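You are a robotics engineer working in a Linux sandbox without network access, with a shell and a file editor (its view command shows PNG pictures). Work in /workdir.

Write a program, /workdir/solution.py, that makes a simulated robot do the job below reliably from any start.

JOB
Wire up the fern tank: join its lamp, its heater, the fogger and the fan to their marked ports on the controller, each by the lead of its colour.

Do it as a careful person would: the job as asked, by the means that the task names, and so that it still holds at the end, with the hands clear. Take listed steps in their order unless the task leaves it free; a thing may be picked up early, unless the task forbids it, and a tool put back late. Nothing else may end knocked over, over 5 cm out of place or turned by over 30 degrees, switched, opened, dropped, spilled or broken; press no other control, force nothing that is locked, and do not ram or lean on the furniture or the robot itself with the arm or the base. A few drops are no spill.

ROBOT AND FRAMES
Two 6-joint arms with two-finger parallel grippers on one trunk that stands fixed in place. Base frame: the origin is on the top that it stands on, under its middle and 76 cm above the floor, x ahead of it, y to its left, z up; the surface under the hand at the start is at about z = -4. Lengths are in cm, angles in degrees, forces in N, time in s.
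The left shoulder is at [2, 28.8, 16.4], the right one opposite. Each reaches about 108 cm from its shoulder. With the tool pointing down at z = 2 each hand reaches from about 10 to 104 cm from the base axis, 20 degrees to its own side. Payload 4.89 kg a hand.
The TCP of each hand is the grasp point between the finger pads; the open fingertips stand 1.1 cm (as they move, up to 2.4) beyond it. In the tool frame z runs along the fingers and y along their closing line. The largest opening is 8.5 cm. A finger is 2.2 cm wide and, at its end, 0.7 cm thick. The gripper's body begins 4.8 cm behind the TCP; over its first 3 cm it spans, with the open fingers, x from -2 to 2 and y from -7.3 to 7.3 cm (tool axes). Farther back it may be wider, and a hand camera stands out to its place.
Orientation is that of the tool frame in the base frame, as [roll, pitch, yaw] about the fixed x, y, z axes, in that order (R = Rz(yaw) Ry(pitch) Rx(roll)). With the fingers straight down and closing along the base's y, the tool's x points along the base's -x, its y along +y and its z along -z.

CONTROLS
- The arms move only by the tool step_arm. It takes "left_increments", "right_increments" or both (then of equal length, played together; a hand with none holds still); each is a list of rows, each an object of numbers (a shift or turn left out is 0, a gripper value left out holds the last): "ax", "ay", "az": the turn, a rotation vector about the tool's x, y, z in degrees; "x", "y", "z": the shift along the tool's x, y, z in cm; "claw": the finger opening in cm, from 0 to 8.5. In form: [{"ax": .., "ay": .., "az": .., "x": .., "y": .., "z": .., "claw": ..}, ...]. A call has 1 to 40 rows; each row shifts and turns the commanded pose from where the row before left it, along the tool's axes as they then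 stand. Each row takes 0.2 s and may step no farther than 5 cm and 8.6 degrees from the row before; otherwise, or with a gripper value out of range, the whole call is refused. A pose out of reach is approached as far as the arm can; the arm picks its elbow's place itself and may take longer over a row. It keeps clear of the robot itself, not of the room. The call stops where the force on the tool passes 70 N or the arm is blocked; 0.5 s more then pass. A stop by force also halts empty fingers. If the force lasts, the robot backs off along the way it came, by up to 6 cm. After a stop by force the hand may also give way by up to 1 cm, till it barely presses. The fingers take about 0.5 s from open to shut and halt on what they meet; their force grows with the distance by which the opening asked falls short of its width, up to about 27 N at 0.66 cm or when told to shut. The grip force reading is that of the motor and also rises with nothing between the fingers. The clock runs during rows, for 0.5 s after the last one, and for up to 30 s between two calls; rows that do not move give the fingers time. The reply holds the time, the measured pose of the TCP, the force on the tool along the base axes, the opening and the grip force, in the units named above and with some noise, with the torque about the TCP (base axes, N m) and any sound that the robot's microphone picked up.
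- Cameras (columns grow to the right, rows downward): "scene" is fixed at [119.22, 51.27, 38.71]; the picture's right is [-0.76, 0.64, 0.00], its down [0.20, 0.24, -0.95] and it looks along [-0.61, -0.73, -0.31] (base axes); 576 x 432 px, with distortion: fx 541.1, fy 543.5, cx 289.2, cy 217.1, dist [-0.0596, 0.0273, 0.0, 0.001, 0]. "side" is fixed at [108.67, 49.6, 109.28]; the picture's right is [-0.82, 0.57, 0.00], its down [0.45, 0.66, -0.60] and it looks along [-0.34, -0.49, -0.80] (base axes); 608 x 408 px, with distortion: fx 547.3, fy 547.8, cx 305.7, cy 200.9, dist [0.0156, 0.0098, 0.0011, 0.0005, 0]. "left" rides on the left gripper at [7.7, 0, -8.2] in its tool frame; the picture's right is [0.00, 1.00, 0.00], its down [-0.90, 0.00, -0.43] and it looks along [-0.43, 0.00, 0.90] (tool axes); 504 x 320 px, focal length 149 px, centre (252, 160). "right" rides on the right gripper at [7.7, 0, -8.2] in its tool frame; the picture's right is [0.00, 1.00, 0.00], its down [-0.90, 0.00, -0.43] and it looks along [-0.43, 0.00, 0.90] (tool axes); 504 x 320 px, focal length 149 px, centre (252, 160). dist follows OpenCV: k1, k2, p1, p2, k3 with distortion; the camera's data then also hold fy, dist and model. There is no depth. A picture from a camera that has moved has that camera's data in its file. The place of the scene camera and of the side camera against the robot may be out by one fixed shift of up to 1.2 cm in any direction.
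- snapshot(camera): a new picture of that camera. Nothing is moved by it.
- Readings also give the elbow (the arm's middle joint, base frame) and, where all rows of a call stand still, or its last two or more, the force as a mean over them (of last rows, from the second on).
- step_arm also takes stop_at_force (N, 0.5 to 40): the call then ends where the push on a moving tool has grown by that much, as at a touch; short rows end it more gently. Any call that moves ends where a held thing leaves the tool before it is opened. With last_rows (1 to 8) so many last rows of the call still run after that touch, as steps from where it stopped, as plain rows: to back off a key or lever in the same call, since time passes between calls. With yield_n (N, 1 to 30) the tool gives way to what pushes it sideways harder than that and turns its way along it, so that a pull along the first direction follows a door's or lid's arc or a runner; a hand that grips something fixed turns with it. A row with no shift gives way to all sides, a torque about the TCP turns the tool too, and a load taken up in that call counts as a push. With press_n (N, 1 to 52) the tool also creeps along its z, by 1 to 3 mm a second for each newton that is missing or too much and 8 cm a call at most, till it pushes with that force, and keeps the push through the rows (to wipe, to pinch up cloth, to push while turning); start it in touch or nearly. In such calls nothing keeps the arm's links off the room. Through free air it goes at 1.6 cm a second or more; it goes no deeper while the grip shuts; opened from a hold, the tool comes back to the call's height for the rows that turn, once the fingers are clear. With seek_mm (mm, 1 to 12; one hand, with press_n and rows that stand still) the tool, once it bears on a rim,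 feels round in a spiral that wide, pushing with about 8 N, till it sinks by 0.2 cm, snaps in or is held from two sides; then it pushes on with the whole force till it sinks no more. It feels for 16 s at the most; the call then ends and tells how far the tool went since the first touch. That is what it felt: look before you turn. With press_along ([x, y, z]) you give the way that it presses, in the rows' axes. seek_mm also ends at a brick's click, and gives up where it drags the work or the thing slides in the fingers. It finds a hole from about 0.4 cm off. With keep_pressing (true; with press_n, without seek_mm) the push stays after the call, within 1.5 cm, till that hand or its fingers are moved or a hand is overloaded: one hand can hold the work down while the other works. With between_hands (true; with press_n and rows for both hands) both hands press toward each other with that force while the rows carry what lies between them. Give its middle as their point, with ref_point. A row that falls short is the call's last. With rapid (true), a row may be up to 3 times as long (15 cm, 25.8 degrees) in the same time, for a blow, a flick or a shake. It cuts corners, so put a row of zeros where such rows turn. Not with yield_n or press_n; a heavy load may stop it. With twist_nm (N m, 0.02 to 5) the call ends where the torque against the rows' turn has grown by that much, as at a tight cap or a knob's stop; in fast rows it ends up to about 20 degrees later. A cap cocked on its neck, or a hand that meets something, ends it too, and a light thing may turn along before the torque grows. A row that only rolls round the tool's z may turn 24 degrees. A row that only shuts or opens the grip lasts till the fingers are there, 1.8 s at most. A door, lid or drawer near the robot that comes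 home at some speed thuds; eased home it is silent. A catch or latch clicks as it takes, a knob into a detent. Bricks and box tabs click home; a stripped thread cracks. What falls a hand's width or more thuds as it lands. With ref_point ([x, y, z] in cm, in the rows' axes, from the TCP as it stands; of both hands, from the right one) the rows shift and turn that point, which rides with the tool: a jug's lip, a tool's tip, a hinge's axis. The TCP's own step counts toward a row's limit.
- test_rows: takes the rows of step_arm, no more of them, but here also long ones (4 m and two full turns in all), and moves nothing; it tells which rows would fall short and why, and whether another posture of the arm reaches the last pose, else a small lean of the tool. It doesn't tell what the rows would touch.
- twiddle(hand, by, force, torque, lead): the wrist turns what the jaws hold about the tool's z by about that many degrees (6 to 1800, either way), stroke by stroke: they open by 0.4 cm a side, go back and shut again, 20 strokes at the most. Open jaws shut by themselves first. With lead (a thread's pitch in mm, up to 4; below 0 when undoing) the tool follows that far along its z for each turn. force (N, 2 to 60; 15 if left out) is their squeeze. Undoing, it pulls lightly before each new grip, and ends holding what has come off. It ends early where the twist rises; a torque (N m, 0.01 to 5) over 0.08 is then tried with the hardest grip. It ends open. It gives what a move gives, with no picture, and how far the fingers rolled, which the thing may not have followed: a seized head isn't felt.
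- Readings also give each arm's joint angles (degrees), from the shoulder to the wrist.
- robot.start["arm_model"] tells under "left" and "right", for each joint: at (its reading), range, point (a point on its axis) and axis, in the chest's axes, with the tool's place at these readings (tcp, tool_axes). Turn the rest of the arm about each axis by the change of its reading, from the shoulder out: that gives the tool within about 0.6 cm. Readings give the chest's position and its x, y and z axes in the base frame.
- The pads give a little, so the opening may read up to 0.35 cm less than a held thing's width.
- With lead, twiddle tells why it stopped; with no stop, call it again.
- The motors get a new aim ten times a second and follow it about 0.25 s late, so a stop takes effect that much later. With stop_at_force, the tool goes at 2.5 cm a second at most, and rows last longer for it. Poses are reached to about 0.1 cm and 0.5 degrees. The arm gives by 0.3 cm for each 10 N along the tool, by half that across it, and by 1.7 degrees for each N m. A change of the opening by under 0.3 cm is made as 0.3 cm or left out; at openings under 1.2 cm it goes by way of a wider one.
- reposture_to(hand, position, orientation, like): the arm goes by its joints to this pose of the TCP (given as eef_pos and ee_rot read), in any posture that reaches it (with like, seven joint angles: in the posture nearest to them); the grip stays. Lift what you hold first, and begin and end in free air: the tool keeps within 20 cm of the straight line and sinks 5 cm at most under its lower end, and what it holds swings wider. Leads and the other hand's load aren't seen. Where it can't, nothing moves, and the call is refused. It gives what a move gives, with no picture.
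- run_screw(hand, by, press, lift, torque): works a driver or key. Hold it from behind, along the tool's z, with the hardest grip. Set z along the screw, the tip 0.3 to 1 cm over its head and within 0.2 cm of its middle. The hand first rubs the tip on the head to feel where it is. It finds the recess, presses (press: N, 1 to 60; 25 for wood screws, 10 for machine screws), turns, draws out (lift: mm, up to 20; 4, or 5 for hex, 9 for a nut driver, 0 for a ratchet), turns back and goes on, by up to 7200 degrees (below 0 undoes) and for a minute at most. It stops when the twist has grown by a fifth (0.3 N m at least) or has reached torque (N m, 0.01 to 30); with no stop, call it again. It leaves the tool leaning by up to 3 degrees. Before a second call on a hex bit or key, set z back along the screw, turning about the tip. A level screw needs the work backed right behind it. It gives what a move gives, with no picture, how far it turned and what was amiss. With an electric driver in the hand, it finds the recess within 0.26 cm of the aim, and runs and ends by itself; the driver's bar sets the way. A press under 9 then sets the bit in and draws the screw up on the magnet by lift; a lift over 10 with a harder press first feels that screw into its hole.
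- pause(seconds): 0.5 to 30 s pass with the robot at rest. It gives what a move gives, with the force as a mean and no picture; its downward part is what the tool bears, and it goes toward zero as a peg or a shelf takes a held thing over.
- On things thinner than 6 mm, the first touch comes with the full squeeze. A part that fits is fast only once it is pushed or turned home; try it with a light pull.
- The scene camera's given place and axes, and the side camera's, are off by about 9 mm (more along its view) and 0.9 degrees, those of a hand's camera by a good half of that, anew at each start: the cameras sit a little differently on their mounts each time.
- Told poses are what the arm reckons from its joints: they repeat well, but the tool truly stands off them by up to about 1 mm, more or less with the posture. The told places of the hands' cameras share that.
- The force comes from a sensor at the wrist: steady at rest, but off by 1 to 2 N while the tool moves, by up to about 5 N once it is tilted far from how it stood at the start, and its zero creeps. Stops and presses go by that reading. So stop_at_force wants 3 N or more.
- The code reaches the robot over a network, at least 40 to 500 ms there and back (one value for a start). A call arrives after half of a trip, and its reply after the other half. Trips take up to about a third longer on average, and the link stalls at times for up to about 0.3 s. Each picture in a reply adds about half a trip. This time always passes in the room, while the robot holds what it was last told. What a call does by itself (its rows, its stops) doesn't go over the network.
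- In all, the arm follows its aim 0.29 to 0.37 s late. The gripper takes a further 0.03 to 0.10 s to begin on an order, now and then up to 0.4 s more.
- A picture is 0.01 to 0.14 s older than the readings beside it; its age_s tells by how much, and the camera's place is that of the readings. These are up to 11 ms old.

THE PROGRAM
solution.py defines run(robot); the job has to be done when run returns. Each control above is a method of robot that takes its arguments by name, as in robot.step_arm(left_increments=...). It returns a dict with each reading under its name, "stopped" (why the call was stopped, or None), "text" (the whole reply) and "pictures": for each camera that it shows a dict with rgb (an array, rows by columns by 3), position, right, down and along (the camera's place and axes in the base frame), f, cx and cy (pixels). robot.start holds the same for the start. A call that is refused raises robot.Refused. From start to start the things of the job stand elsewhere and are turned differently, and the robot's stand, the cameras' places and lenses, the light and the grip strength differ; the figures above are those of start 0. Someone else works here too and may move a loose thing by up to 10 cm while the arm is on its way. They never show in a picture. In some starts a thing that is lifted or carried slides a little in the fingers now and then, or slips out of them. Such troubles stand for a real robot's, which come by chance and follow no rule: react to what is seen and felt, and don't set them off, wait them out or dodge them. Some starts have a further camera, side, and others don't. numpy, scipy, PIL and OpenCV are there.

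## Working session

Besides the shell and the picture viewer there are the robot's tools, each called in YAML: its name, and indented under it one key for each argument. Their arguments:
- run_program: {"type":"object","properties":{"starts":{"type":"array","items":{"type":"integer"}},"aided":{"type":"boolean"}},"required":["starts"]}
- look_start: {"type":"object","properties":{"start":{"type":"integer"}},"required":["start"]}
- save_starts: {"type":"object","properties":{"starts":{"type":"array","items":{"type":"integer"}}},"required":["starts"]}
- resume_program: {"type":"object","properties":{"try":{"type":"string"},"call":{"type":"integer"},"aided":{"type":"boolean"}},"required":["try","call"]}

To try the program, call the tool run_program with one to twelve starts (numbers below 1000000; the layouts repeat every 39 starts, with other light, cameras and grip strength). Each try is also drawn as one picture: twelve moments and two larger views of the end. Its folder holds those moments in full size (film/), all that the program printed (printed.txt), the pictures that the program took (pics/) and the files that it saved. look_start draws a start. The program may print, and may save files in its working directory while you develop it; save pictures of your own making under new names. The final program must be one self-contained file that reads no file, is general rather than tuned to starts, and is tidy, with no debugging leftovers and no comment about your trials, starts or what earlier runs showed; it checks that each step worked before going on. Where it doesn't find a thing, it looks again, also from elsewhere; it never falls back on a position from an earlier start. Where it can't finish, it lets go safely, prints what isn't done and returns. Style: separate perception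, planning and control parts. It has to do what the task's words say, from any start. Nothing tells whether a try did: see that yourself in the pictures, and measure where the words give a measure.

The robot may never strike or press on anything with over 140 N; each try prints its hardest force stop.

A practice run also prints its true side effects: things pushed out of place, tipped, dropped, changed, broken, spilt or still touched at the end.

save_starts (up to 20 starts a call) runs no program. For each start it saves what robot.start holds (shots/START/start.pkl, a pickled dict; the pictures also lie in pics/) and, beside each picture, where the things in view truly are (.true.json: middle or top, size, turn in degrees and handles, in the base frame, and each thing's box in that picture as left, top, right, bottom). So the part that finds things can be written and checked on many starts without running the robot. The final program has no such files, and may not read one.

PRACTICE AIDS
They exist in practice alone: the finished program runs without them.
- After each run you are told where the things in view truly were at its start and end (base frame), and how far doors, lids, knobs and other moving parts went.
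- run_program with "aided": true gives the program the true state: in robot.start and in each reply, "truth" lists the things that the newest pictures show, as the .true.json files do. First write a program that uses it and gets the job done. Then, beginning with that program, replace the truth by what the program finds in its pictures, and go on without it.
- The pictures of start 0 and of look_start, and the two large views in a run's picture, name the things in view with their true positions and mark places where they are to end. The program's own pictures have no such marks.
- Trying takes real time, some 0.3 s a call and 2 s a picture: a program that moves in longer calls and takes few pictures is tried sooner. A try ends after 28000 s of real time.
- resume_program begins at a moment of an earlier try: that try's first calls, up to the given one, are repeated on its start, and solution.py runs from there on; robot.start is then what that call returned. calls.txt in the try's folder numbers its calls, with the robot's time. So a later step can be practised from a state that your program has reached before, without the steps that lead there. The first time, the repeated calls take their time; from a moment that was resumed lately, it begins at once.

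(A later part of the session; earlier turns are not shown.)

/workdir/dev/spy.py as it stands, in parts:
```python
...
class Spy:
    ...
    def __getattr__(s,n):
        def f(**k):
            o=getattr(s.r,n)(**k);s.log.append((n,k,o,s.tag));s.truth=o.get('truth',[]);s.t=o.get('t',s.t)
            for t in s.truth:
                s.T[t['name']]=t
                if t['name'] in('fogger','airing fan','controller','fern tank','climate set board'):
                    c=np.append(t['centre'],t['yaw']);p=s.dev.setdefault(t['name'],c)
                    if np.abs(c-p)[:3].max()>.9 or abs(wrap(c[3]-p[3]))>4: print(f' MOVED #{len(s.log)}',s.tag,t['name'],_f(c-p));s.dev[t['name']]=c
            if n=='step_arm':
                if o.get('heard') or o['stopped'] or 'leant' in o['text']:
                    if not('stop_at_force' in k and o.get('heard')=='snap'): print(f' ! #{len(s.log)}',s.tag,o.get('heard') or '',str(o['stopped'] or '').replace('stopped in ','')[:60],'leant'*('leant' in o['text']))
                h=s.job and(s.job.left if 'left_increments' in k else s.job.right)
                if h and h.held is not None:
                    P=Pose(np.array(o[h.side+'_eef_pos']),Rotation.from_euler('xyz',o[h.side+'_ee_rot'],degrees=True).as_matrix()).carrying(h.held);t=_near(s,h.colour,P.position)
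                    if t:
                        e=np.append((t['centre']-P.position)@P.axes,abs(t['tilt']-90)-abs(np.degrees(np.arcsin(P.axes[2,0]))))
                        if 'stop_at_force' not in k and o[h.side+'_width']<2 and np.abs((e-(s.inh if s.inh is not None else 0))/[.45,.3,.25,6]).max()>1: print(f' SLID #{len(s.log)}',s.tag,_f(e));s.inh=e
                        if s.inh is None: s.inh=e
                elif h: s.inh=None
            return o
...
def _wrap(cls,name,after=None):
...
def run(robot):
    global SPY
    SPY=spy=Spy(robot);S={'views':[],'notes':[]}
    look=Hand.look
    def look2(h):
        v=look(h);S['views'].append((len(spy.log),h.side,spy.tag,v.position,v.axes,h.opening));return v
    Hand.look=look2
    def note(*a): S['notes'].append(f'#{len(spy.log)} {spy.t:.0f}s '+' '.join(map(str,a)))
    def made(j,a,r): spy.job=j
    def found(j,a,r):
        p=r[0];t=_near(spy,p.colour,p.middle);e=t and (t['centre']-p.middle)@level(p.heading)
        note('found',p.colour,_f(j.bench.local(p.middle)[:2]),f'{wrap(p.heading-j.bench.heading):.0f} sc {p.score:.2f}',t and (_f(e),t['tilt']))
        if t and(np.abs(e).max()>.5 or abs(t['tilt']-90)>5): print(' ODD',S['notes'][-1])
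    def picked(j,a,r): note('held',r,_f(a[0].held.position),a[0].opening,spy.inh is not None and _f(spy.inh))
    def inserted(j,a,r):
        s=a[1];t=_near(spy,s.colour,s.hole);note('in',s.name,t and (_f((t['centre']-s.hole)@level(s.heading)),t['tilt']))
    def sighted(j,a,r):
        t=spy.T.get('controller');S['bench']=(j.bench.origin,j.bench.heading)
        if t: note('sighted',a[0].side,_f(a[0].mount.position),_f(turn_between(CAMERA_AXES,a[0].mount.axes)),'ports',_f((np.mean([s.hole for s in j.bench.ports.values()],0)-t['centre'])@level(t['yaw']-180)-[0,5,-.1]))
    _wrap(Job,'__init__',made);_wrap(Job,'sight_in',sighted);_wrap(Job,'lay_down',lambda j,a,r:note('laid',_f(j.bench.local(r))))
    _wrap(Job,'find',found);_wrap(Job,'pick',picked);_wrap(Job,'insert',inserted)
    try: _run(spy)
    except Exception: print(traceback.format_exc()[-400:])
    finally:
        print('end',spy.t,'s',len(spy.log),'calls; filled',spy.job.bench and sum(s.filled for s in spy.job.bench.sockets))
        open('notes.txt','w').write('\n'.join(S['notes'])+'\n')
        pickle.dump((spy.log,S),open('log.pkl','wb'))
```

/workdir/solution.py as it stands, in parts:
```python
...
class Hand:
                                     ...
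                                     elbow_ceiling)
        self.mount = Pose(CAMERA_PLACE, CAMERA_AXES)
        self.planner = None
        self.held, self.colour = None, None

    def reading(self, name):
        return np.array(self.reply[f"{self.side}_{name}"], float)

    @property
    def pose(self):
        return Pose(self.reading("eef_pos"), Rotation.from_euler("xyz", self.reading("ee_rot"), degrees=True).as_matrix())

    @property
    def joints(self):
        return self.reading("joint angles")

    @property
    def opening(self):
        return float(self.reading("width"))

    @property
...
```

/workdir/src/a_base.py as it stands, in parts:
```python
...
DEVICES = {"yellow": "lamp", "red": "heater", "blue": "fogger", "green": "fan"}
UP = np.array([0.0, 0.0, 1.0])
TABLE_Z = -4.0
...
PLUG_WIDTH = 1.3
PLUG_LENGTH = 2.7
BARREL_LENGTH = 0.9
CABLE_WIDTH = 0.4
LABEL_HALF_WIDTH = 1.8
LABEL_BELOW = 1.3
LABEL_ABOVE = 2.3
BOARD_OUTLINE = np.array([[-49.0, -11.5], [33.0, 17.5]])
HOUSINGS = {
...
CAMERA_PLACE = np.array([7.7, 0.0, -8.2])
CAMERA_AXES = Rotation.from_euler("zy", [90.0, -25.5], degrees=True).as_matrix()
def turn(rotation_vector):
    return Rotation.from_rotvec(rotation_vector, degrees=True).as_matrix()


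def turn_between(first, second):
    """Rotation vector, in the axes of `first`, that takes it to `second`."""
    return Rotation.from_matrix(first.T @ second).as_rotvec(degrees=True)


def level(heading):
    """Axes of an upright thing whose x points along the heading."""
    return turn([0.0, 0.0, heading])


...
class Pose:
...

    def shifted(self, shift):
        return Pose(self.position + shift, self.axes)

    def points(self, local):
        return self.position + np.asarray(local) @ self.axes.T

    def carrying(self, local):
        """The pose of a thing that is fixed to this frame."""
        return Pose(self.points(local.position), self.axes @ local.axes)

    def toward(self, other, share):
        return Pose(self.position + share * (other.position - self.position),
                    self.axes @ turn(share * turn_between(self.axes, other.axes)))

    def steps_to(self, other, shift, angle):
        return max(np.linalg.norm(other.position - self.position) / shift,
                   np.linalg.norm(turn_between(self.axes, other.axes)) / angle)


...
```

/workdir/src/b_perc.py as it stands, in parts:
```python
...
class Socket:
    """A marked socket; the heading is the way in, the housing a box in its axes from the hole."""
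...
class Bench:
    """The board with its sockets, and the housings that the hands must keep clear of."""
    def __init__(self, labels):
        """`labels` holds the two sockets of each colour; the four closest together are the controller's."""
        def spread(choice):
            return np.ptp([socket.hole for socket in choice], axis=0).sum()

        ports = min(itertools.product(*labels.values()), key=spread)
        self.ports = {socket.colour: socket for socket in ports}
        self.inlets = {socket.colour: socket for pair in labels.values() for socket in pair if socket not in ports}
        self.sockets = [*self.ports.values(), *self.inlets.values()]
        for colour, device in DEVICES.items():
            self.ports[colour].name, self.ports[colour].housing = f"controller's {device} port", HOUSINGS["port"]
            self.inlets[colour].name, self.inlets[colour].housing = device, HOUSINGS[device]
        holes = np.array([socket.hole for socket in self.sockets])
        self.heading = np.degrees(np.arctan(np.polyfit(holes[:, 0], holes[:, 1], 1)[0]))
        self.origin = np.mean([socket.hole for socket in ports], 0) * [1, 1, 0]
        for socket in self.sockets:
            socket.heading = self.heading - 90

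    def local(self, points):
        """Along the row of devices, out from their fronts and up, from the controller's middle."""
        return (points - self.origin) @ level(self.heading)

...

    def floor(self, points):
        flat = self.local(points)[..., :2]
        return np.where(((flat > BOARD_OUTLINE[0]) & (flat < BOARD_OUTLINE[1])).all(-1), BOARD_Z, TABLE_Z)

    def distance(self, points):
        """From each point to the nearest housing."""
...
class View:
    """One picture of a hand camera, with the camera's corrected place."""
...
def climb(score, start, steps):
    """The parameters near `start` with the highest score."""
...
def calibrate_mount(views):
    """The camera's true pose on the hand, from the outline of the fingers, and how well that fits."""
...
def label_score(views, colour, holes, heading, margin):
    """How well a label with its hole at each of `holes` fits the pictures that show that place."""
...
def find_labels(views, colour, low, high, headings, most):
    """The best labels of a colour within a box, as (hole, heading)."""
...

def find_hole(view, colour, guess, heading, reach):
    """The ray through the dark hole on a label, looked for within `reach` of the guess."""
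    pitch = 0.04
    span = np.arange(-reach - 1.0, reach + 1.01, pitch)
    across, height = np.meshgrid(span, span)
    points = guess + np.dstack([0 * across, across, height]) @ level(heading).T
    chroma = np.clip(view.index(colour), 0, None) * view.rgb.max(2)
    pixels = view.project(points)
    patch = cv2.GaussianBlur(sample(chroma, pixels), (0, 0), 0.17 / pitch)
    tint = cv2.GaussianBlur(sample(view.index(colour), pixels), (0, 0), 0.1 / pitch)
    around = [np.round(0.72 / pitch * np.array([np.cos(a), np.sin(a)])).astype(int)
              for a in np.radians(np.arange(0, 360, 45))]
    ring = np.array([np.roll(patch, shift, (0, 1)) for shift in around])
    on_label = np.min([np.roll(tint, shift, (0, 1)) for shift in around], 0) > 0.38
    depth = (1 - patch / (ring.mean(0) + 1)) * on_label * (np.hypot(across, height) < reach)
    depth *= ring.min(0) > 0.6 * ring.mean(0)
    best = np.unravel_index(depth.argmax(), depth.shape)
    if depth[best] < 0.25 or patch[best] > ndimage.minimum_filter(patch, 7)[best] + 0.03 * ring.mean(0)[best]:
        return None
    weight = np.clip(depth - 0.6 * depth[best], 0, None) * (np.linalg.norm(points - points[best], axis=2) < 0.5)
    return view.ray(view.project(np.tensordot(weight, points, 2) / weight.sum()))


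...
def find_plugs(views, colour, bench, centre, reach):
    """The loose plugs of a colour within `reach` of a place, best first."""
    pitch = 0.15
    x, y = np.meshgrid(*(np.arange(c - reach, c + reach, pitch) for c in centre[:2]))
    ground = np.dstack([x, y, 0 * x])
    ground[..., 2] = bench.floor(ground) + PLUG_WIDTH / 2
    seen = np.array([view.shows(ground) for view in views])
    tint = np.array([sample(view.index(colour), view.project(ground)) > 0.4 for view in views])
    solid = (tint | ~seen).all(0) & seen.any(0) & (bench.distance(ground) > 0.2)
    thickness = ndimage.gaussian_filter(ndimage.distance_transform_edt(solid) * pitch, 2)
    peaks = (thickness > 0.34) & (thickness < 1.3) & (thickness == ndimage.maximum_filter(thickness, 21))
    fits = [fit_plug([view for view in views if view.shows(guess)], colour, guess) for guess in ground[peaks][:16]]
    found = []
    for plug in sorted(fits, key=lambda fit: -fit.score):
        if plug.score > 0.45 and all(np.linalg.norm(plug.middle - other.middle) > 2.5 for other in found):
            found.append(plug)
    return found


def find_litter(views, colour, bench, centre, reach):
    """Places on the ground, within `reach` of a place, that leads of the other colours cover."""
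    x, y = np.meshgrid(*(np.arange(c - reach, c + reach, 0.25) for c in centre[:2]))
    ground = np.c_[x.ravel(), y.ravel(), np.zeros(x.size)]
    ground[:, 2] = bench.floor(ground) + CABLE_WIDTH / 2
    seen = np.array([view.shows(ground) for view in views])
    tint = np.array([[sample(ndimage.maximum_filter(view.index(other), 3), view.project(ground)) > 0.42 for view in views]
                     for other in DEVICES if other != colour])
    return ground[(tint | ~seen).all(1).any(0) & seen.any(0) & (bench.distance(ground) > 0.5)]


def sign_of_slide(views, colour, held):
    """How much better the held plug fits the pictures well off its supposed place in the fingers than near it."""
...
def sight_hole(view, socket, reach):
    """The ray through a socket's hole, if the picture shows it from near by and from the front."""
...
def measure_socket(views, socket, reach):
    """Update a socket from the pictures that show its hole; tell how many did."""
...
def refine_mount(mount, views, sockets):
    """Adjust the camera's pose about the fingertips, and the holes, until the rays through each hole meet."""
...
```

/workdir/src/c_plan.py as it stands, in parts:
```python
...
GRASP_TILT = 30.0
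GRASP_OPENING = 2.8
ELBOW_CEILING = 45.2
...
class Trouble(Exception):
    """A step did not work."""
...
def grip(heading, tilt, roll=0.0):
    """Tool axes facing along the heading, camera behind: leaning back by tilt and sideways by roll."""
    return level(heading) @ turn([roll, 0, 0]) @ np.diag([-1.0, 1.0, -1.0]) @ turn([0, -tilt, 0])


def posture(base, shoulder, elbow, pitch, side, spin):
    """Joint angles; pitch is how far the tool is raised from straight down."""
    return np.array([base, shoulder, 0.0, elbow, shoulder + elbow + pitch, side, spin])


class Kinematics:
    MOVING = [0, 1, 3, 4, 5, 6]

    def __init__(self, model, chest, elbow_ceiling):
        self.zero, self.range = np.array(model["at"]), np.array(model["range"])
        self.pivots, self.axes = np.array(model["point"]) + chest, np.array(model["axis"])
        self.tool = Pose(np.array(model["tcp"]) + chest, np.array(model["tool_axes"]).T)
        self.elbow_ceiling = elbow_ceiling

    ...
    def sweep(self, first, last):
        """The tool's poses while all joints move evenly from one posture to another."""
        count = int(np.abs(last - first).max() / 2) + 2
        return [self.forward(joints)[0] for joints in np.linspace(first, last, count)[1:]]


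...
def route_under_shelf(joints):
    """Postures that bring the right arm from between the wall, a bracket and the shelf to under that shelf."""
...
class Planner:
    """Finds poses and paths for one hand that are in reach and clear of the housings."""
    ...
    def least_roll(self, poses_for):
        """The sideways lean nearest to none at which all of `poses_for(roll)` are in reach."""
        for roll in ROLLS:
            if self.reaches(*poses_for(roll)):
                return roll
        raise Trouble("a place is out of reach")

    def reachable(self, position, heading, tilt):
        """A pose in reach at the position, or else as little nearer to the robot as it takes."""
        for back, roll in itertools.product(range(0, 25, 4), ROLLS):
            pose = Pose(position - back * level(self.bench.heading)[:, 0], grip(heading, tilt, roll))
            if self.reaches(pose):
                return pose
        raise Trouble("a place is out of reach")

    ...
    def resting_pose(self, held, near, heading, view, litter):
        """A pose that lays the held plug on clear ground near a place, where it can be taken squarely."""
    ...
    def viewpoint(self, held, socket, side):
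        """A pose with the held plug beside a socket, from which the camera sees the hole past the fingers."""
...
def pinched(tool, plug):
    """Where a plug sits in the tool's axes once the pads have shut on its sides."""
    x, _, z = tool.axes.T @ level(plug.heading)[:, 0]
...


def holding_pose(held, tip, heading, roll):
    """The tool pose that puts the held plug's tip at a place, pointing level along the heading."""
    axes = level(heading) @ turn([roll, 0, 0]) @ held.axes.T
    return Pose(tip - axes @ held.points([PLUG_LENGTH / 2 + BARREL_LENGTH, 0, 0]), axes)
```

```bash
cd /workdir; python - <<'E'
p='src/b_perc.py';s=open(p).read()
s=s.replace('''        self.heading = np.degrees(np.arctan(np.polyfit(holes[:, 0], holes[:, 1], 1)[0]))
''','''        spans = (holes[:, None] - holes).reshape(-1, 3)
        spans = spans[spans[:, 0] > 10]
        self.heading = np.degrees(np.median(np.arctan2(spans[:, 1], spans[:, 0])))
''')
s=s.replace('''    def floor(self, points):''','''    def in_front(self, points):
        """Whether the points lie out in front of the row of housings."""
        return (self.local(points)[..., 1] > 0) & (self.distance(points) > 0.3)

    def floor(self, points):''')
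s=s.replace("seen.any(0) & (bench.distance(ground) > 0.2)","seen.any(0) & bench.in_front(ground)")
s=s.replace("seen.any(0) & (bench.distance(ground) > 0.5)]","seen.any(0) & bench.in_front(ground)]")
s=s.replace('''def find_hole(view''','''def find_bench(views):
    """The bench, if the pictures show two labels of each colour."""
    labels = {colour: [Socket(colour, *label) for label in find_labels(views, colour, *LABEL_REGION, [-90], 2)]
              for colour in DEVICES}
    return Bench(labels) if all(len(pair) == 2 for pair in labels.values()) else None


def find_socket_again(views, socket, bench):
    """Update a socket whose device may have been moved; tell whether its label was found."""
    reach = np.array([12.0, 12.0, 0.0])
    twin = next(other for other in bench.sockets if other.colour == socket.colour and other is not socket)
    headings = bench.heading - 90 + np.arange(-45, 46, 15)
    for hole, heading in find_labels(views, socket.colour, socket.hole - reach, socket.hole + reach, headings, 2):
        if np.linalg.norm(hole - twin.hole) > 3:
            best = climb(lambda p: label_score(views, socket.colour, p[:3], p[3], 0.2), [*hole, heading], [0.2] * 3 + [6])
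            if np.linalg.norm(best[:3] - socket.hole) > 1:
                socket.hole, socket.heading = best[:3], best[3]
            return True
    return False


def find_hole(view''')
open(p,'w').write(s)

p='src/a_base.py';s=open(p).read()
s=s.replace("BOARD_OUTLINE =","LABEL_REGION = np.array([[15.0, -45.0, -1.2], [110.0, -8.0, 15.0]])\nBOARD_OUTLINE =")
s=s.replace('''    def shifted(self, shift):''','''    @property
    def heading(self):
        return np.degrees(np.arctan2(self.axes[1, 0], self.axes[0, 0]))

    def shifted(self, shift):''')
s=s.replace("CABLE_WIDTH = 0.4\n","PLUG_TIP = np.array([PLUG_LENGTH / 2 + BARREL_LENGTH, 0.0, 0.0])\nCABLE_WIDTH = 0.4\n")
open(p,'w').write(s)

p='src/c_plan.py';s=open(p).read()
s=s.replace("held.points([PLUG_LENGTH / 2 + BARREL_LENGTH, 0, 0])","held.points(PLUG_TIP)")
open(p,'w').write(s)
E
cat > src/d_ctrl.py <<'E'


# ---------------------------------------------------------------------------
# Control
# ---------------------------------------------------------------------------

TOUCH_FORCE = 5.0
PUSH_FORCE = 18.0
ROCK_FORCE = 20.0
ARM_GIVE = 0.03
PUSH_OFFSETS = [(0, 0), (0, 0.4), (0, -0.4), (0.4, 0), (-0.4, 0)]
TRIES = 7
ROUNDS = 3


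def shift_row(shift):
    return dict(zip("xyz", map(float, shift)))


class Hand:
    """One arm with its gripper and camera."""

    def __init__(self, robot, side, elbow_ceiling):
        self.robot, self.side, self.reply = robot, side, robot.start
        self.kinematics = Kinematics(robot.start["arm_model"][side], np.array(robot.start["chest position"]),
                                     elbow_ceiling)
        self.mount = Pose(CAMERA_PLACE, CAMERA_AXES)
        self.planner = None
        self.held, self.colour = None, None

    def reading(self, name):
        return np.array(self.reply[f"{self.side}_{name}"], float)

    @property
    def pose(self):
        return Pose(self.reading("eef_pos"), Rotation.from_euler("xyz", self.reading("ee_rot"), degrees=True).as_matrix())

    @property
    def joints(self):
        return self.reading("joint angles")

    @property
    def opening(self):
        return float(self.reading("width"))

    @property
    def holds_plug(self):
        return self.held is not None and abs(self.opening - PLUG_WIDTH) < 0.25

    def step(self, rows, **options):
        try:
            self.reply = self.robot.step_arm(**{f"{self.side}_increments": rows}, **options)
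        except self.robot.Refused as refusal:
            raise Trouble(f"a move was refused: {refusal}") from refusal
        return self.reply["stopped"]

    def rows_through(self, poses, shift, angle):
        """Rows that lead through the poses with a soft start and end, at most `shift` and `angle` each."""
        poses = [self.pose, *poses]
        marks = np.cumsum([0.0] + [a.steps_to(b, shift, angle) + 1e-6 for a, b in zip(poses, poses[1:])])
        count = int(marks[-1]) + 3
        speeds = np.minimum(1.0, np.minimum(np.arange(count) + 0.5, count - 0.5 - np.arange(count)) / 2)
        rows, last = [], poses[0]
        for index in np.interp(np.cumsum(speeds) / speeds.sum() * marks[-1], marks, np.arange(len(poses))):
            k = min(int(index), len(poses) - 2)
            pose = poses[k].toward(poses[k + 1], index - k)
            values = [*(last.axes.T @ (pose.position - last.position)), *turn_between(last.axes, pose.axes)]
            rows.append(dict(zip(("x", "y", "z", "ax", "ay", "az"), map(float, values))))
            last = pose
        return rows

    def follow(self, poses, shift=3.0, angle=7.0):
        for course in (poses, poses[-1:]):
            rows = self.rows_through(course, shift, angle)
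            for first in range(0, len(rows), 40):
                stopped = self.step(rows[first:first + 40])
                if stopped or "leant on" in self.reply["text"]:
                    raise Trouble(f"the {self.side} arm was stopped: {stopped}")
            if self.pose.steps_to(poses[-1], 1.5, 5.0) < 1:
                return
        raise Trouble(f"the {self.side} arm fell short")

    def feel_toward(self, pose, shift):
        """Go toward a pose until something is touched."""
        self.step(self.rows_through([pose], shift, 5.0)[:40], stop_at_force=TOUCH_FORCE)

    def travel(self, goal, shift=3.0):
        self.follow(self.planner.path(self.joints, goal, self.opening), shift)

    def take_posture(self, joints):
        self.follow(self.kinematics.sweep(self.joints, joints), 2.5, 4.0)

    def set_opening(self, opening):
        self.step([{"claw": float(opening)}])

    def release(self, opening=GRASP_OPENING):
        self.set_opening(opening)
        self.held = None

    def look(self):
        picture = self.robot.snapshot(camera=self.side)["pictures"][self.side]
        axes = np.array([picture["right"], picture["down"], picture["along"]]).T @ CAMERA_AXES.T
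        return View(picture, Pose(np.array(picture["position"]) - axes @ CAMERA_PLACE, axes), self.mount, self.opening)

    def look_from(self, stations):
        """A picture from each (along, out, height, skew, tilt) before the bench that the hand can get to."""
        bench, views = self.planner.bench, []
        for along, out, height, skew, tilt in stations:
            try:
                goal = self.planner.reachable(bench.place(along, out, height), bench.heading - 90 + skew, tilt)
                path = self.planner.path(self.joints, goal, self.opening)
            except Trouble:
                continue
            self.follow(path)
            views.append(self.look())
        return views

    def calibrate(self):
        """Find the camera's mount from the fingers' outline, against another background if it is faint."""
        home, fits = self.pose, []
        for spin in (0, 30, -30):
            if spin:
                self.follow([Pose(home.position, home.axes @ turn([0, 0, spin]))])
            views = []
            for opening in (8.5, 2.0):
                self.set_opening(opening)
                views.append(self.look())
            fits.append(calibrate_mount(views))
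            self.mount, quality = max(fits, key=lambda fit: fit[1])
            if quality > 0.42:
                return

    def push_home(self):
        """Push the held plug along its axis, rocking it if it sticks; tell whether it was heard to snap in."""
        axis = self.held.axes[:, 0]
        self.step([shift_row(0.2 * axis)] * 17, stop_at_force=PUSH_FORCE)
        if "snap" not in str(self.reply.get("heard")) and self.holds_plug:
            self.step([{"ay": ay} for ay in [0.0] * 3 + [1.5] * 4 + [-1.5] * 8 + [1.5] * 4 + [0.0] * 2], press_n=ROCK_FORCE,
                      press_along=axis.tolist(), ref_point=self.held.points(PLUG_TIP).tolist())
        snapped = "snap" in str(self.reply.get("heard"))
        push = -self.reading("contact_force") @ self.pose.axes @ axis
        if push > 8:
            self.step([shift_row(-ARM_GIVE * (push - 4) * axis)])
        return snapped
E
cat > src/e_job.py <<'E'


class Job:
    """The right hand plugs in the tank, which is out of the left one's reach; the left hand does the rest."""

    def __init__(self, robot):
        self.left = Hand(robot, "left", np.inf)
        self.right = Hand(robot, "right", ELBOW_CEILING)
        self.at_work = self.left
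        self.bench = None

    def wire(self):
        self.survey()
        ports, inlets, place = self.bench.ports, self.bench.inlets, self.bench.place
        self.connect(inlets["red"], place(19, 11, 0))
        self.connect(inlets["yellow"], place(19, 11, 0))
        self.connect(ports["yellow"], place(-21, 11, 0))
        self.connect(ports["red"], place(-25, 11, 0))
        for colour, rest in (("green", place(-42, 13, 0)), ("blue", place(-32, 9, 0))):
            self.draw_out(colour, rest)
            self.connect(ports[colour], place(-15, 11, 0))
        self.connect(inlets["blue"], place(-32, 11, 0))
        self.connect(inlets["green"], place(-38, 11, 0))
        self.inspect()
        for _ in range(REPAIR_ROUNDS):
            empty = [socket for socket in self.bench.sockets if not socket.filled]
            for socket in empty:
                self.connect(socket, socket.hole - 11 * level(socket.heading)[:, 0])
            if empty:
                self.inspect()

    def report(self):
        if self.bench is None:
            print("Not done: no lead is plugged in.")
        elif all(socket.filled for socket in self.bench.sockets):
            print("All four leads are plugged in at both ends.")
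        else:
            print("Not done: no plug in the " + ", the ".join(s.name for s in self.bench.sockets if not s.filled) + ".")

    def survey(self):
        hand = self.left
        hand.follow([Pose(np.array([55.0, 12.0, 20.0]), grip(-90, 0))])
        hand.calibrate()
        for stations in SURVEY_STATIONS:
            views = []
            for station in stations:
                hand.follow([Pose(np.array(station, float), grip(-90, 42))])
                views.append(hand.look())
            self.bench = find_bench(views)
            if self.bench:
                return self.sight_in(hand)
        raise Trouble("the marked sockets were not all found")

    def sight_in(self, hand):
        """Look at the sockets from several sides, to true up the camera's mount and their places."""
        hand.planner = Planner(hand.kinematics, self.bench, hand.joints)
        hand.mount = refine_mount(hand.mount, hand.look_from(SIGHTING_STATIONS), self.bench.sockets)

    def inspect(self):
        """A socket whose hole can be seen has lost its plug."""
        views = self.call_on(self.left).look_from(INSPECTION_STATIONS)
        for socket in self.bench.sockets:
            if any(sight_hole(view, socket, 0.7) is not None for view in views):
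                socket.filled = False

    def call_on(self, hand):
        """Bring a hand to the bench; the other one leaves it first."""
        if hand is not self.at_work:
            self.park()
            if hand is self.left:
                hand.follow([LEFT_GATE])
            elif hand.planner is not None:
                hand.take_posture(RIGHT_GATE)
            else:
                for k, joints in enumerate(route_under_shelf(hand.joints)):
                    hand.take_posture(joints)
                    if k == 0:
                        hand.set_opening(2.0)
                self.at_work = hand
                hand.calibrate()
                self.sight_in(hand)
            self.at_work = hand
        return hand

    def park(self):
        hand = self.at_work
        if hand is not None and hand.held is not None:
            self.let_go(hand)
        if hand is self.left:
            hand.follow([LEFT_GATE, LEFT_REST])
        elif hand is self.right:
            hand.travel(hand.planner.reachable(self.bench.place(12, 10, 20), self.bench.heading - 90, GRASP_TILT))
            hand.take_posture(RIGHT_GATE)
            hand.take_posture(RIGHT_REST)
        self.at_work = None

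    def connect(self, socket, near):
        hand = self.call_on(self.right if socket.name in ("lamp", "heater") else self.left)
        self.handle(hand, socket.colour, near, lambda square: self.insert(hand, socket, square))

    def draw_out(self, colour, rest):
        """Pull a lead by its near end until its far end is out from under the tank's leads."""
        hand, bench = self.call_on(self.left), self.bench

        def pull(_square):
            axes = grip(bench.heading + 180, GRASP_TILT)
            out = max(bench.local(hand.pose.position)[1] + 5, 9)
            hand.follow([Pose(bench.place(-42, out, 10), axes), Pose(bench.place(-47, 18, 33), axes)], 1.5)
            hand.follow([Pose(bench.place(-43, 22, 14), grip(bench.heading - 110, GRASP_TILT))], 2.0)
            self.lay_down(hand, rest, bench.heading - 100)

        self.handle(hand, colour, bench.place(-33, 9, 0), pull)

    def handle(self, hand, colour, near, action):
        """Pick up the loose plug nearest to a place and do something with it; start afresh after a mishap."""
        for _ in range(TRIES):
            try:
                plug, views = self.find(hand, colour, near)
                if plug is None:
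                    print(f"No loose {colour} plug is in sight.")
                    return
                near = plug.middle
                action(self.pick(hand, plug, views))
                return
            except Trouble as trouble:
                print(f"Taking the {colour} lead again: {trouble}.")
                if hand.held is not None:
                    near = self.let_go(hand)

    def find(self, hand, colour, near):
        """The loose plug nearest to a place, looked for there first and then farther and farther off."""
        along, out, _ = self.bench.local(near)
        for shift, lane in ((0, np.clip(out - 2, 9, 26)), (0, 24), (-16, 9), (16, 9), (-16, 24), (16, 24), (-32, 14), (32, 14)):
            middle = np.clip(along + shift, -40, 14)
            side = 5 if self.bench.local(hand.pose.position)[0] > middle else -5
            views = hand.look_from([(middle + side, lane, 8, 0, 12), (middle - side, lane, 8, 0, 12)])
            plugs = views and find_plugs(views, colour, self.bench, self.bench.place(middle, lane, 0), 20)
            if plugs:
                return min(plugs[:2], key=lambda plug: np.linalg.norm(plug.middle - near)), views
        return None, []

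    def pick(self, hand, plug, views):
        """Take a plug and lift it; tell whether the grasp is square."""
        for looks in range(4):
            grasp = hand.planner.grasp(plug, find_litter(views, plug.colour, self.bench, plug.middle, 4))
            if grasp is None:
                raise Trouble("the plug cannot be taken where it lies")
            if looks == 3 or looks and hand.pose.steps_to(grasp.above, 1.0, 8.0) < 1:
                break
            hand.travel(grasp.above)
            if abs(hand.opening - grasp.opening) > 0.3:
                hand.set_opening(grasp.opening)
            views = [*views, hand.look()]
            seen = find_plugs(views[-1:], plug.colour, self.bench, plug.middle, 4)
            if not seen:
                raise Trouble("the plug is no longer where it lay")
            plug = seen[0]
        hand.follow([grasp.pose.toward(grasp.above, 0.5), grasp.pose.toward(grasp.above, 0.2)], 1.5)
        hand.feel_toward(grasp.pose, 0.3)
        hand.set_opening(0)
        hand.held, hand.colour = pinched(hand.pose, plug), plug.colour
        square = grasp.square and hand.pose.steps_to(grasp.pose, 0.3, 5.0) < 1
        if not hand.holds_plug:
            hand.release()
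        hand.follow([grasp.above], 1.5)
        if not hand.holds_plug:
            raise Trouble("the fingers missed the plug")
        return square

    def insert(self, hand, socket, square):
        """Plug the held plug into a socket and leave it there."""
        held = hand.held

        def at(offset, roll):
            return holding_pose(held, socket.hole + level(socket.heading) @ offset, socket.heading, roll)

        if not square:
            raise Trouble("the plug needs a better grasp")
        self.aim(hand, socket)
        roll = hand.planner.least_roll(lambda roll: [at([1.2, 0, 0], roll), at([-3, 0, 3], roll)])
        approach = [at([-2.5, 0, 2.0], roll), at([-1.7, 0, 0.3], roll)]
        for across, up in PUSH_OFFSETS:
            hand.follow([*approach, at([-1.0, across, up], roll)], 1.2)
            if hand.push_home():
                socket.filled = True
                hand.release(2.4)
                hand.step(hand.rows_through([at([-1.5, 0, 3.5], roll)], 1.5, 5.0))
                return
            approach = [at([-1.3, across, up], roll)]
            if not hand.holds_plug:
                break
        hand.follow([*approach, at([-3, 0, 3], roll)], 1.2)
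        raise Trouble(f"the plug does not go into the {socket.name}")

    def aim(self, hand, socket):
        """With the plug in hand, measure the hole from both sides and check the plug's place in the fingers."""
        rise = socket.hole[2] + 6 - hand.pose.position[2]
        if rise > 8:
            heading = hand.pose.carrying(hand.held).heading
            hand.travel(hand.planner.reachable(hand.pose.position + rise * UP, heading, GRASP_TILT))
        views = []
        viewpoints = [hand.planner.viewpoint(hand.held, socket, side) for side in (-1, 1)]
        for pose in sorted(viewpoints, key=lambda pose: np.linalg.norm(pose.position - hand.pose.position)):
            hand.travel(pose, 2.0)
            views.append(hand.look())
        if not measure_socket(views, socket, 1.5):
            along = self.bench.local(socket.hole)[0]
            views = hand.look_from([(along + side, 17, socket.hole[2] + 8, 0, 35) for side in (-9, 0, 9)])
            find_socket_again(views, socket, self.bench)
            raise Trouble(f"the hole of the {socket.name} was not where it was expected")
        if not hand.holds_plug or sign_of_slide(views, socket.colour, hand.held) > 0.04:
            raise Trouble("the plug has slid in the fingers")

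    def lay_down(self, hand, near, heading):
        """Lay the held plug on clear ground near a place, and tell where."""
        along, out, _ = self.bench.local(near)
        hand.travel(hand.planner.reachable(self.bench.place(along, max(out, 11), 7), heading, 15), 2.0)
        view = hand.look()
        litter = find_litter([view], hand.colour, self.bench, near, 25)
        pose = hand.planner.resting_pose(hand.held, near, heading, view, litter)
        hand.travel(pose.shifted(2.5 * UP), 2.0)
        hand.feel_toward(pose.shifted(0.1 * UP), 0.5)
        place = hand.pose.points(hand.held.position)
        hand.release()
        hand.follow([pose.shifted(5 * UP)], 1.5)
        return place

    def let_go(self, hand):
        """Free the hand of whatever it still holds, and tell where the plug should now be."""
        plug = hand.pose.carrying(hand.held)
        try:
            if hand.opening > 0.2:
                return self.lay_down(hand, plug.position, plug.heading)
        except Trouble:
            if hand.held is not None and hand.opening > 0.2:
                hand.feel_toward(hand.pose.shifted((TABLE_Z - hand.pose.position[2]) * UP), 1.0)
        hand.release()
        hand.follow([hand.pose.shifted(4 * UP)], 1.5)
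        return plug.position


def run(robot):
    job = Job(robot)
    for part in (job.wire, job.park):
        try:
            part()
        except Trouble as trouble:
            print(f"Stopped: {trouble}.")
    job.report()
E
python - <<'E'
p='/workdir/src/c_plan.py';s=open(p).read()
s=s.replace('''class Kinematics:''','''LEFT_GATE = Pose(np.array([48.0, 10.0, 22.0]), grip(-90, 10))
LEFT_REST = Pose(np.array([45.0, 55.0, 28.0]), grip(0, 0))
RIGHT_GATE = posture(18, 50, 58, 50, 90, 114)
RIGHT_REST = posture(-4, 50, 58, 50, 90, 114)

# Positions of the left hand, clear of the right one where that starts.
SURVEY_STATIONS = [[(45, 2, 12), (62, 2, 12), (79, 2, 12)],
                   [(83, 0, 10), (70, 0, 10), (54, 0, 10), (38, 0, 10)],
                   [(40, 6, 16), (56, 6, 16), (72, 6, 16), (84, 6, 16)]]
# Along the bench, out from it, height, skew and tilt.
SIGHTING_STATIONS = [(-9, 8, 4, 25, 35), (-3, 5, 6, 0, 42), (5, 9, 3, 0, 12), (12, 6, 5, -25, 35)]
INSPECTION_STATIONS = [(-34, 9, 8, 0, 12), (-13, 9, 8, 0, 12), (2, 8, 8, 0, 25), (4, 9, 17, 0, 35)]


class Kinematics:''')
open(p,'w').write(s)
p='/workdir/src/d_ctrl.py';s=open(p).read()
s=s.replace("ROUNDS = 3","REPAIR_ROUNDS = 2")
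open(p,'w').write(s)
p='/workdir/dev/spy.py';s=open(p).read()
s=s.replace("        p=r[0];t=_near","        p=r[0]\n        if p is None: return\n        t=_near")
s=s.replace("_wrap(Job,'find',found);","_wrap(Job,'inspect');_wrap(Job,'park');_wrap(Job,'find',found);")
s=s.replace("if not('stop_at_force' in k and o.get('heard')=='snap')","if not('stop_at_force' in k and o.get('heard')=='snap')")
open(p,'w').write(s)
E
dev/mk; python -m pyflakes solution.py; python -c "exec(open('/workdir/dev/lib2.py').read())"
```

```text
python3.13: No module named pyflakes
```

run_program:
  starts: [6,4,13,19,27,31]
  aided: true

```text
start 6: the program ran to its end; ended at 465 s after 266 calls; force stops 0; side effects: none; picture: runs/027_start6/film.png
truly, at the start (base frame, cm): blue lead middle [67.1, -17.9, -2.7]; blue barrel plug middle [93.1, -18.3, -2.3], turned 79.0 degrees; blue barrel plug middle [41.0, -17.6, -2.3], turned -79.0 degrees; yellow lead middle [71.1, -14.5, -2.7]; yellow barrel plug middle [97.2, -14.9, -2.3], turned 83.0 degrees; yellow barrel plug middle [45.0, -14.2, -2.3], turned -79.0 degrees; green lead middle [67.1, -11.1, -2.7]; green barrel plug middle [93.2, -11.5, -2.3], turned 87.0 degrees; green barrel plug middle [41.1, -10.8, -2.3], turned -82.0 degrees; red lead middle [71.2, -7.8, -2.7]; red barrel plug middle [97.3, -8.1, -2.3], turned 85.0 degrees; red barrel plug middle [45.1, -7.4, -2.3], turned -76.0 degrees; airing fan middle [36.4, -26.7, 3.9], turned 179.0 degrees; fogger middle [48.9, -26.9, 6.0], turned 179.0 degrees; climate set board middle [69.0, -19.1, -1.2], turned 179.0 degrees
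truly, at the end (base frame, cm): blue lead middle [63.4, -9.1, -1.5]; blue barrel plug middle [79.3, -20.9, 0.4], turned 179.0 degrees; blue barrel plug middle [49.0, -20.5, 0.0], turned 179.0 degrees; yellow lead middle [90.8, -8.2, 3.9]; yellow barrel plug middle [94.0, -21.0, 13.3], turned -5.0 degrees; yellow barrel plug middle [83.8, -21.0, 0.4], turned 179.0 degrees; green lead middle [53.5, -9.9, -1.8]; green barrel plug middle [70.3, -20.8, 0.4], turned -98.0 degrees; green barrel plug middle [36.5, -20.4, 0.0], turned 178.0 degrees; red lead middle [82.7, -8.1, -1.8]; red barrel plug middle [94.0, -21.0, -0.4], turned -2.0 degrees; red barrel plug middle [74.8, -20.8, 0.4], turned 121.0 degrees; fern tank middle [99.4, -27.6, 6.5], turned 179.0 degrees; dial middle [125.0, -41.0, 16.8], turned to 0.0 degrees (shut 0.0, open 355.0); kitchen timer middle [125.0, -41.0, 13.7], turned -180.0 degrees; yellow t-shirt middle [93.0, -46.0, -0.8], its own corners (two of the hem, then the upper outer ends) [[92.5, -38.1, -3.9], [93.3, -45.3, -3.9], [83.1, -50.9, -3.9], [100.6, -40.5, -3.9]], the middle of its top edge [90.7, -54.3, -3.5], 20% lying open
truly, parts that move: kitchen scale tare button slides from 0 (shut) to 2 (open) mm: -0 at the start, -0 to -0 on the way, -0 at the end; dial turns from 0 (shut) to 355 (open) degrees: 0 at the start, 0 to 0 on the way, 0 at the end
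Taking the yellow lead again: the plug needs a better grasp.
 SLID #194 lay_down 0.3,-0.1,0.0,3.3
 ! #253 insert  row 7 (left hand): the force on the tool changed by as much  
 ! #254 insert snap  
All four leads are plugged in at both ends.
end 465.1 s 266 calls; filled 8

start 4: the program ran to its end; ended at 449 s after 258 calls; force stops 0; side effects: none; picture: runs/027_start4/film.png
truly, at the start (base frame, cm): blue lead middle [65.8, -17.6, -2.7]; blue barrel plug middle [91.9, -17.7, -2.3], turned 6.0 degrees; blue barrel plug middle [39.7, -17.4, -2.3], turned -57.0 degrees; yellow lead middle [69.9, -14.1, -2.7]; yellow barrel plug middle [95.9, -14.3, -2.3], turned 57.0 degrees; yellow barrel plug middle [43.7, -14.1, -2.3], turned -44.0 degrees; green lead middle [65.8, -10.7, -2.7]; green barrel plug middle [91.9, -10.9, -2.3], turned 77.0 degrees; green barrel plug middle [39.8, -10.6, -2.3], turned 13.0 degrees; red lead middle [69.8, -7.4, -2.7]; red barrel plug middle [95.9, -7.5, -2.3], turned 81.0 degrees; red barrel plug middle [43.8, -7.3, -2.3], turned 23.0 degrees; fogger middle [48.0, -26.1, 6.0], turned 177.0 degrees; airing fan middle [35.3, -26.6, 3.9], turned 180.0 degrees; climate set board middle [67.8, -18.8, -1.2], turned 180.0 degrees; controller middle [75.8, -26.8, 0.5], turned 180.0 degrees
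truly, at the end (base frame, cm): blue lead middle [63.0, -8.5, -1.6]; blue barrel plug middle [78.0, -20.4, 0.4], turned 180.0 degrees; blue barrel plug middle [48.1, -20.1, 0.0], turned 178.0 degrees; yellow lead middle [89.2, -8.3, 3.0]; yellow barrel plug middle [92.8, -20.4, 13.4], turned -2.0 degrees; yellow barrel plug middle [82.5, -20.4, 0.4], turned 177.0 degrees; green lead middle [52.5, -9.5, -1.7]; green barrel plug middle [69.0, -20.4, 0.4], turned -165.0 degrees; green barrel plug middle [35.3, -20.3, 0.0], turned 101.0 degrees; red lead middle [81.7, -7.5, -1.8]; red barrel plug middle [92.8, -20.4, -0.4], turned -2.0 degrees; red barrel plug middle [73.5, -20.4, 0.4], turned 141.0 degrees; fern tank middle [98.3, -26.9, 6.5], turned 180.0 degrees; dial middle [125.0, -41.0, 16.8], turned to 0.0 degrees (shut 0.0, open 355.0); kitchen timer middle [125.0, -41.0, 13.7], turned -180.0 degrees; yellow t-shirt middle [92.9, -46.0, -0.8], its own corners (two of the hem, then the upper outer ends) [[92.5, -38.1, -3.9], [93.3, -45.3, -3.9], [83.1, -50.9, -3.9], [100.6, -40.5, -3.9]], the middle of its top edge [90.7, -54.4, -3.5], 20% lying open
truly, parts that move: dial turns from 0 (shut) to 355 (open) degrees: 0 at the start, 0 to 0 on the way, 0 at the end
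Taking the yellow lead again: the plug needs a better grasp.
 SLID #188 lay_down 0.1,-0.1,0.0,3.0
All four leads are plugged in at both ends.
end 448.7 s 258 calls; filled 8

start 13: the program ran to its end; ended at 491 s after 268 calls; force stops 0; side effects: none; picture: runs/027_start13/film.png
truly, at the start (base frame, cm): blue lead middle [60.9, -21.3, -2.7]; blue barrel plug middle [87.0, -21.8, -2.3], turned 79.0 degrees; blue barrel plug middle [34.9, -20.8, -2.3], turned -80.0 degrees; yellow lead middle [65.0, -18.0, -2.7]; yellow barrel plug middle [91.1, -18.5, -2.3], turned 83.0 degrees; yellow barrel plug middle [38.9, -17.5, -2.3], turned -80.0 degrees; green lead middle [61.0, -14.5, -2.7]; green barrel plug middle [87.1, -15.0, -2.3], turned 87.0 degrees; green barrel plug middle [35.0, -14.0, -2.3], turned -82.0 degrees; red lead middle [65.1, -11.2, -2.7]; red barrel plug middle [91.2, -11.7, -2.3], turned 85.0 degrees; red barrel plug middle [39.1, -10.7, -2.3], turned -77.0 degrees; fogger middle [42.8, -30.2, 6.0], turned 179.0 degrees; airing fan middle [30.3, -30.0, 3.9], turned 179.0 degrees; climate set board middle [62.9, -22.6, -1.2], turned 179.0 degrees; controller middle [70.8, -30.7, 0.5], turned 179.0 degrees
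truly, at the end (base frame, cm): blue lead middle [58.0, -12.4, -1.6]; blue barrel plug middle [73.2, -24.4, 0.4], turned 179.0 degrees; blue barrel plug middle [42.9, -23.8, 0.0], turned 179.0 degrees; yellow lead middle [84.8, -11.9, 3.7]; yellow barrel plug middle [87.9, -24.6, 13.4], turned -7.0 degrees; yellow barrel plug middle [77.7, -24.5, 0.4], turned 179.0 degrees; green lead middle [47.7, -13.1, -1.8]; green barrel plug middle [64.2, -24.2, 0.4], turned -13.0 degrees; green barrel plug middle [30.4, -23.6, 0.0], turned 59.0 degrees; red lead middle [77.3, -11.4, -1.7]; red barrel plug middle [87.9, -24.6, -0.4], turned -65.0 degrees; red barrel plug middle [68.7, -24.3, 0.4], turned 153.0 degrees; fern tank middle [93.3, -31.2, 6.5], turned 179.0 degrees; dial middle [120.0, -46.0, 16.8], turned to 0.0 degrees (shut 0.0, open 355.0); kitchen timer middle [120.0, -46.0, 13.7], turned -180.0 degrees; yellow t-shirt middle [88.0, -51.0, -0.8], its own corners (two of the hem, then the upper outer ends) [[87.5, -43.1, -3.9], [88.3, -50.3, -3.9], [78.1, -55.9, -3.9], [95.6, -45.5, -3.9]], the middle of its top edge [85.7, -59.3, -3.5], 20% lying open
truly, parts that move: dial turns from 0 (shut) to 355 (open) degrees: 0 at the start, 0 to 0 on the way, 0 at the end
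 ODD #91 177s found yellow -21.8,10.7 -173 sc 0.61 ('-0.1,0.5,0.1', 90)
Taking the yellow lead again: the plug needs a better grasp.
 SLID #172 pick 0.5,0.0,0.0,-0.1
 SLID #213 pick 0.5,0.0,0.0,-0.0
All four leads are plugged in at both ends.
end 491.4 s 268 calls; filled 8

start 19: the program ran to its end; ended at 437 s after 252 calls; force stops 0; side effects: none; picture: runs/027_start19/film.png
truly, at the start (base frame, cm): blue lead middle [63.4, -16.8, -2.7]; blue barrel plug middle [89.5, -17.5, -2.3], turned 79.0 degrees; blue barrel plug middle [37.3, -16.1, -2.3], turned -80.0 degrees; yellow lead middle [67.5, -13.5, -2.7]; yellow barrel plug middle [93.6, -14.2, -2.3], turned 82.0 degrees; yellow barrel plug middle [41.4, -12.8, -2.3], turned -80.0 degrees; green lead middle [63.6, -10.0, -2.7]; green barrel plug middle [89.7, -10.7, -2.3], turned 86.0 degrees; green barrel plug middle [37.5, -9.3, -2.3], turned -83.0 degrees; red lead middle [67.7, -6.7, -2.7]; red barrel plug middle [93.7, -7.4, -2.3], turned 85.0 degrees; red barrel plug middle [41.6, -6.0, -2.3], turned -77.0 degrees; airing fan middle [32.7, -25.2, 3.9], turned 178.0 degrees; fogger middle [45.1, -25.5, 6.0], turned 178.0 degrees; climate set board middle [65.4, -18.1, -1.2], turned 178.0 degrees; controller middle [73.1, -26.3, 0.5], turned 178.0 degrees
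truly, at the end (base frame, cm): blue lead middle [60.7, -7.9, -1.6]; blue barrel plug middle [75.6, -20.0, 0.4], turned 178.0 degrees; blue barrel plug middle [45.4, -19.2, 0.0], turned 178.0 degrees; yellow lead middle [87.3, -8.2, 2.9]; yellow barrel plug middle [90.3, -20.4, 13.4], turned -3.0 degrees; yellow barrel plug middle [80.1, -20.1, 0.4], turned 119.0 degrees; green lead middle [50.4, -8.5, -1.7]; green barrel plug middle [66.6, -19.8, 0.4], turned -52.0 degrees; green barrel plug middle [32.9, -18.8, 0.0], turned -134.0 degrees; red lead middle [79.7, -7.2, -1.8]; red barrel plug middle [90.3, -20.4, -0.4], turned -5.0 degrees; red barrel plug middle [71.1, -19.9, 0.4], turned 57.0 degrees; fern tank middle [95.6, -27.0, 6.5], turned 178.0 degrees; dial middle [120.0, -41.0, 16.8], turned to 0.0 degrees (shut 0.0, open 355.0); kitchen timer middle [120.0, -41.0, 13.7], turned -180.0 degrees; yellow t-shirt middle [87.9, -46.0, -0.8], its own corners (two of the hem, then the upper outer ends) [[87.5, -38.1, -3.9], [88.3, -45.3, -3.9], [78.1, -50.9, -3.9], [95.6, -40.5, -3.9]], the middle of its top edge [85.7, -54.4, -3.5], 20% lying open
truly, parts that move: dial turns from 0 (shut) to 355 (open) degrees: 0 at the start, 0 to 0 on the way, 0 at the end
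 ! #104 insert  row 6 (left hand): the force on the tool changed by as much  
 ! #105 insert snap  
 ! #125 insert  row 7 (left hand): the force on the tool changed by as much  
 ! #126 insert snap  
 ! #164 insert  row 8 (left hand): the force on the tool changed by as much  
 ! #165 insert snap  
All four leads are plugged in at both ends.
end 436.6 s 252 calls; filled 8

start 27: the program ran to its end; ended at 428 s after 246 calls; force stops 0; side effects: none; picture: runs/027_start27/film.png
truly, at the start (base frame, cm): blue lead middle [61.3, -17.3, -2.7]; blue barrel plug middle [87.3, -18.5, -2.3], turned 78.0 degrees; blue barrel plug middle [35.2, -16.1, -2.3], turned -81.0 degrees; yellow lead middle [65.5, -14.1, -2.7]; yellow barrel plug middle [91.5, -15.3, -2.3], turned 81.0 degrees; yellow barrel plug middle [39.4, -12.9, -2.3], turned -81.0 degrees; green lead middle [61.6, -10.5, -2.7]; green barrel plug middle [87.6, -11.7, -2.3], turned 85.0 degrees; green barrel plug middle [35.5, -9.3, -2.3], turned -84.0 degrees; red lead middle [65.7, -7.3, -2.7]; red barrel plug middle [91.8, -8.5, -2.3], turned 84.0 degrees; red barrel plug middle [39.7, -6.1, -2.3], turned -78.0 degrees; fogger middle [42.9, -25.7, 6.0], turned 177.0 degrees; airing fan middle [30.4, -25.1, 3.9], turned 177.0 degrees; climate set board middle [63.2, -18.6, -1.2], turned 177.0 degrees; controller middle [70.8, -27.0, 0.5], turned 177.0 degrees
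truly, at the end (base frame, cm): blue lead middle [58.5, -8.3, -1.5]; blue barrel plug middle [73.4, -20.7, 0.4], turned 177.0 degrees; blue barrel plug middle [43.1, -19.3, 0.0], turned 177.0 degrees; yellow lead middle [85.0, -9.0, 2.9]; yellow barrel plug middle [88.1, -21.2, 13.4], turned -7.0 degrees; yellow barrel plug middle [77.9, -20.9, 0.4], turned 151.0 degrees; green lead middle [48.2, -8.8, -1.8]; green barrel plug middle [64.4, -20.3, 0.4], turned -136.0 degrees; green barrel plug middle [30.6, -18.7, 0.0], turned -8.0 degrees; red lead middle [77.6, -7.9, -1.8]; red barrel plug middle [88.1, -21.3, -0.4], turned -9.0 degrees; red barrel plug middle [68.9, -20.5, 0.4], turned 129.0 degrees; fern tank middle [93.3, -28.0, 6.5], turned 177.0 degrees; dial middle [120.0, -41.0, 16.8], turned to 0.0 degrees (shut 0.0, open 355.0); kitchen timer middle [120.0, -41.0, 13.7], turned -180.0 degrees; yellow t-shirt middle [88.0, -46.0, -0.8], its own corners (two of the hem, then the upper outer ends) [[87.5, -38.1, -3.9], [88.3, -45.3, -3.9], [78.1, -50.9, -3.9], [95.6, -40.5, -3.9]], the middle of its top edge [85.7, -54.3, -3.5], 20% lying open
truly, parts that move: dial turns from 0 (shut) to 355 (open) degrees: 0 at the start, 0 to 0 on the way, 0 at the end
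All four leads are plugged in at both ends.
end 428.3 s 246 calls; filled 8

start 31: the program ran to its end; ended at 454 s after 262 calls; force stops 0; side effects: none; picture: runs/027_start31/film.png
truly, at the start (base frame, cm): blue lead middle [65.5, -18.0, -2.7]; blue barrel plug middle [91.6, -18.0, -2.3], turned 77.0 degrees; blue barrel plug middle [39.4, -18.0, -2.3], turned -77.0 degrees; yellow lead middle [69.5, -14.5, -2.7]; yellow barrel plug middle [95.6, -14.6, -2.3], turned 79.0 degrees; yellow barrel plug middle [43.4, -14.6, -2.3], turned -77.0 degrees; green lead middle [65.5, -11.1, -2.7]; green barrel plug middle [91.6, -11.2, -2.3], turned 84.0 degrees; green barrel plug middle [39.4, -11.2, -2.3], turned -79.0 degrees; red lead middle [69.5, -7.8, -2.7]; red barrel plug middle [95.6, -7.8, -2.3], turned 84.0 degrees; red barrel plug middle [43.4, -7.8, -2.3], turned -72.0 degrees; airing fan middle [35.0, -27.2, 3.9], turned -180.0 degrees; fogger middle [47.5, -27.2, 6.0], turned -180.0 degrees; climate set board middle [67.5, -19.2, -1.2], turned -180.0 degrees
truly, at the end (base frame, cm): blue lead middle [62.5, -9.1, -1.6]; blue barrel plug middle [77.7, -20.8, 0.4], turned -180.0 degrees; blue barrel plug middle [47.5, -20.8, 0.0], turned 180.0 degrees; yellow lead middle [88.9, -8.5, 2.9]; yellow barrel plug middle [92.5, -20.6, 13.4], turned -2.0 degrees; yellow barrel plug middle [82.2, -20.8, 0.4], turned 173.0 degrees; green lead middle [52.3, -10.0, -1.7]; green barrel plug middle [68.7, -20.8, 0.4], turned -150.0 degrees; green barrel plug middle [35.0, -20.8, 0.0], turned -143.0 degrees; red lead middle [81.3, -7.9, -1.8]; red barrel plug middle [92.5, -20.7, -0.4], turned -1.0 degrees; red barrel plug middle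 [73.2, -20.8, 0.3], turned 91.0 degrees; fern tank middle [98.0, -27.2, 6.5], turned -180.0 degrees; dial middle [125.0, -41.0, 16.8], turned to 0.0 degrees (shut 0.0, open 355.0); kitchen timer middle [125.0, -41.0, 13.7], turned -180.0 degrees; yellow t-shirt middle [93.0, -46.0, -0.8], its own corners (two of the hem, then the upper outer ends) [[92.5, -38.1, -3.9], [93.3, -45.3, -3.9], [83.1, -50.9, -3.9], [100.6, -40.5, -3.9]], the middle of its top edge [90.7, -54.3, -3.5], 20% lying open
truly, parts that move: dial turns from 0 (shut) to 355 (open) degrees: 0 at the start, 0 to 0 on the way, 0 at the end
Taking the yellow lead again: the plug needs a better grasp.
All four leads are plugged in at both ends.
end 453.8 s 262 calls; filled 8
```

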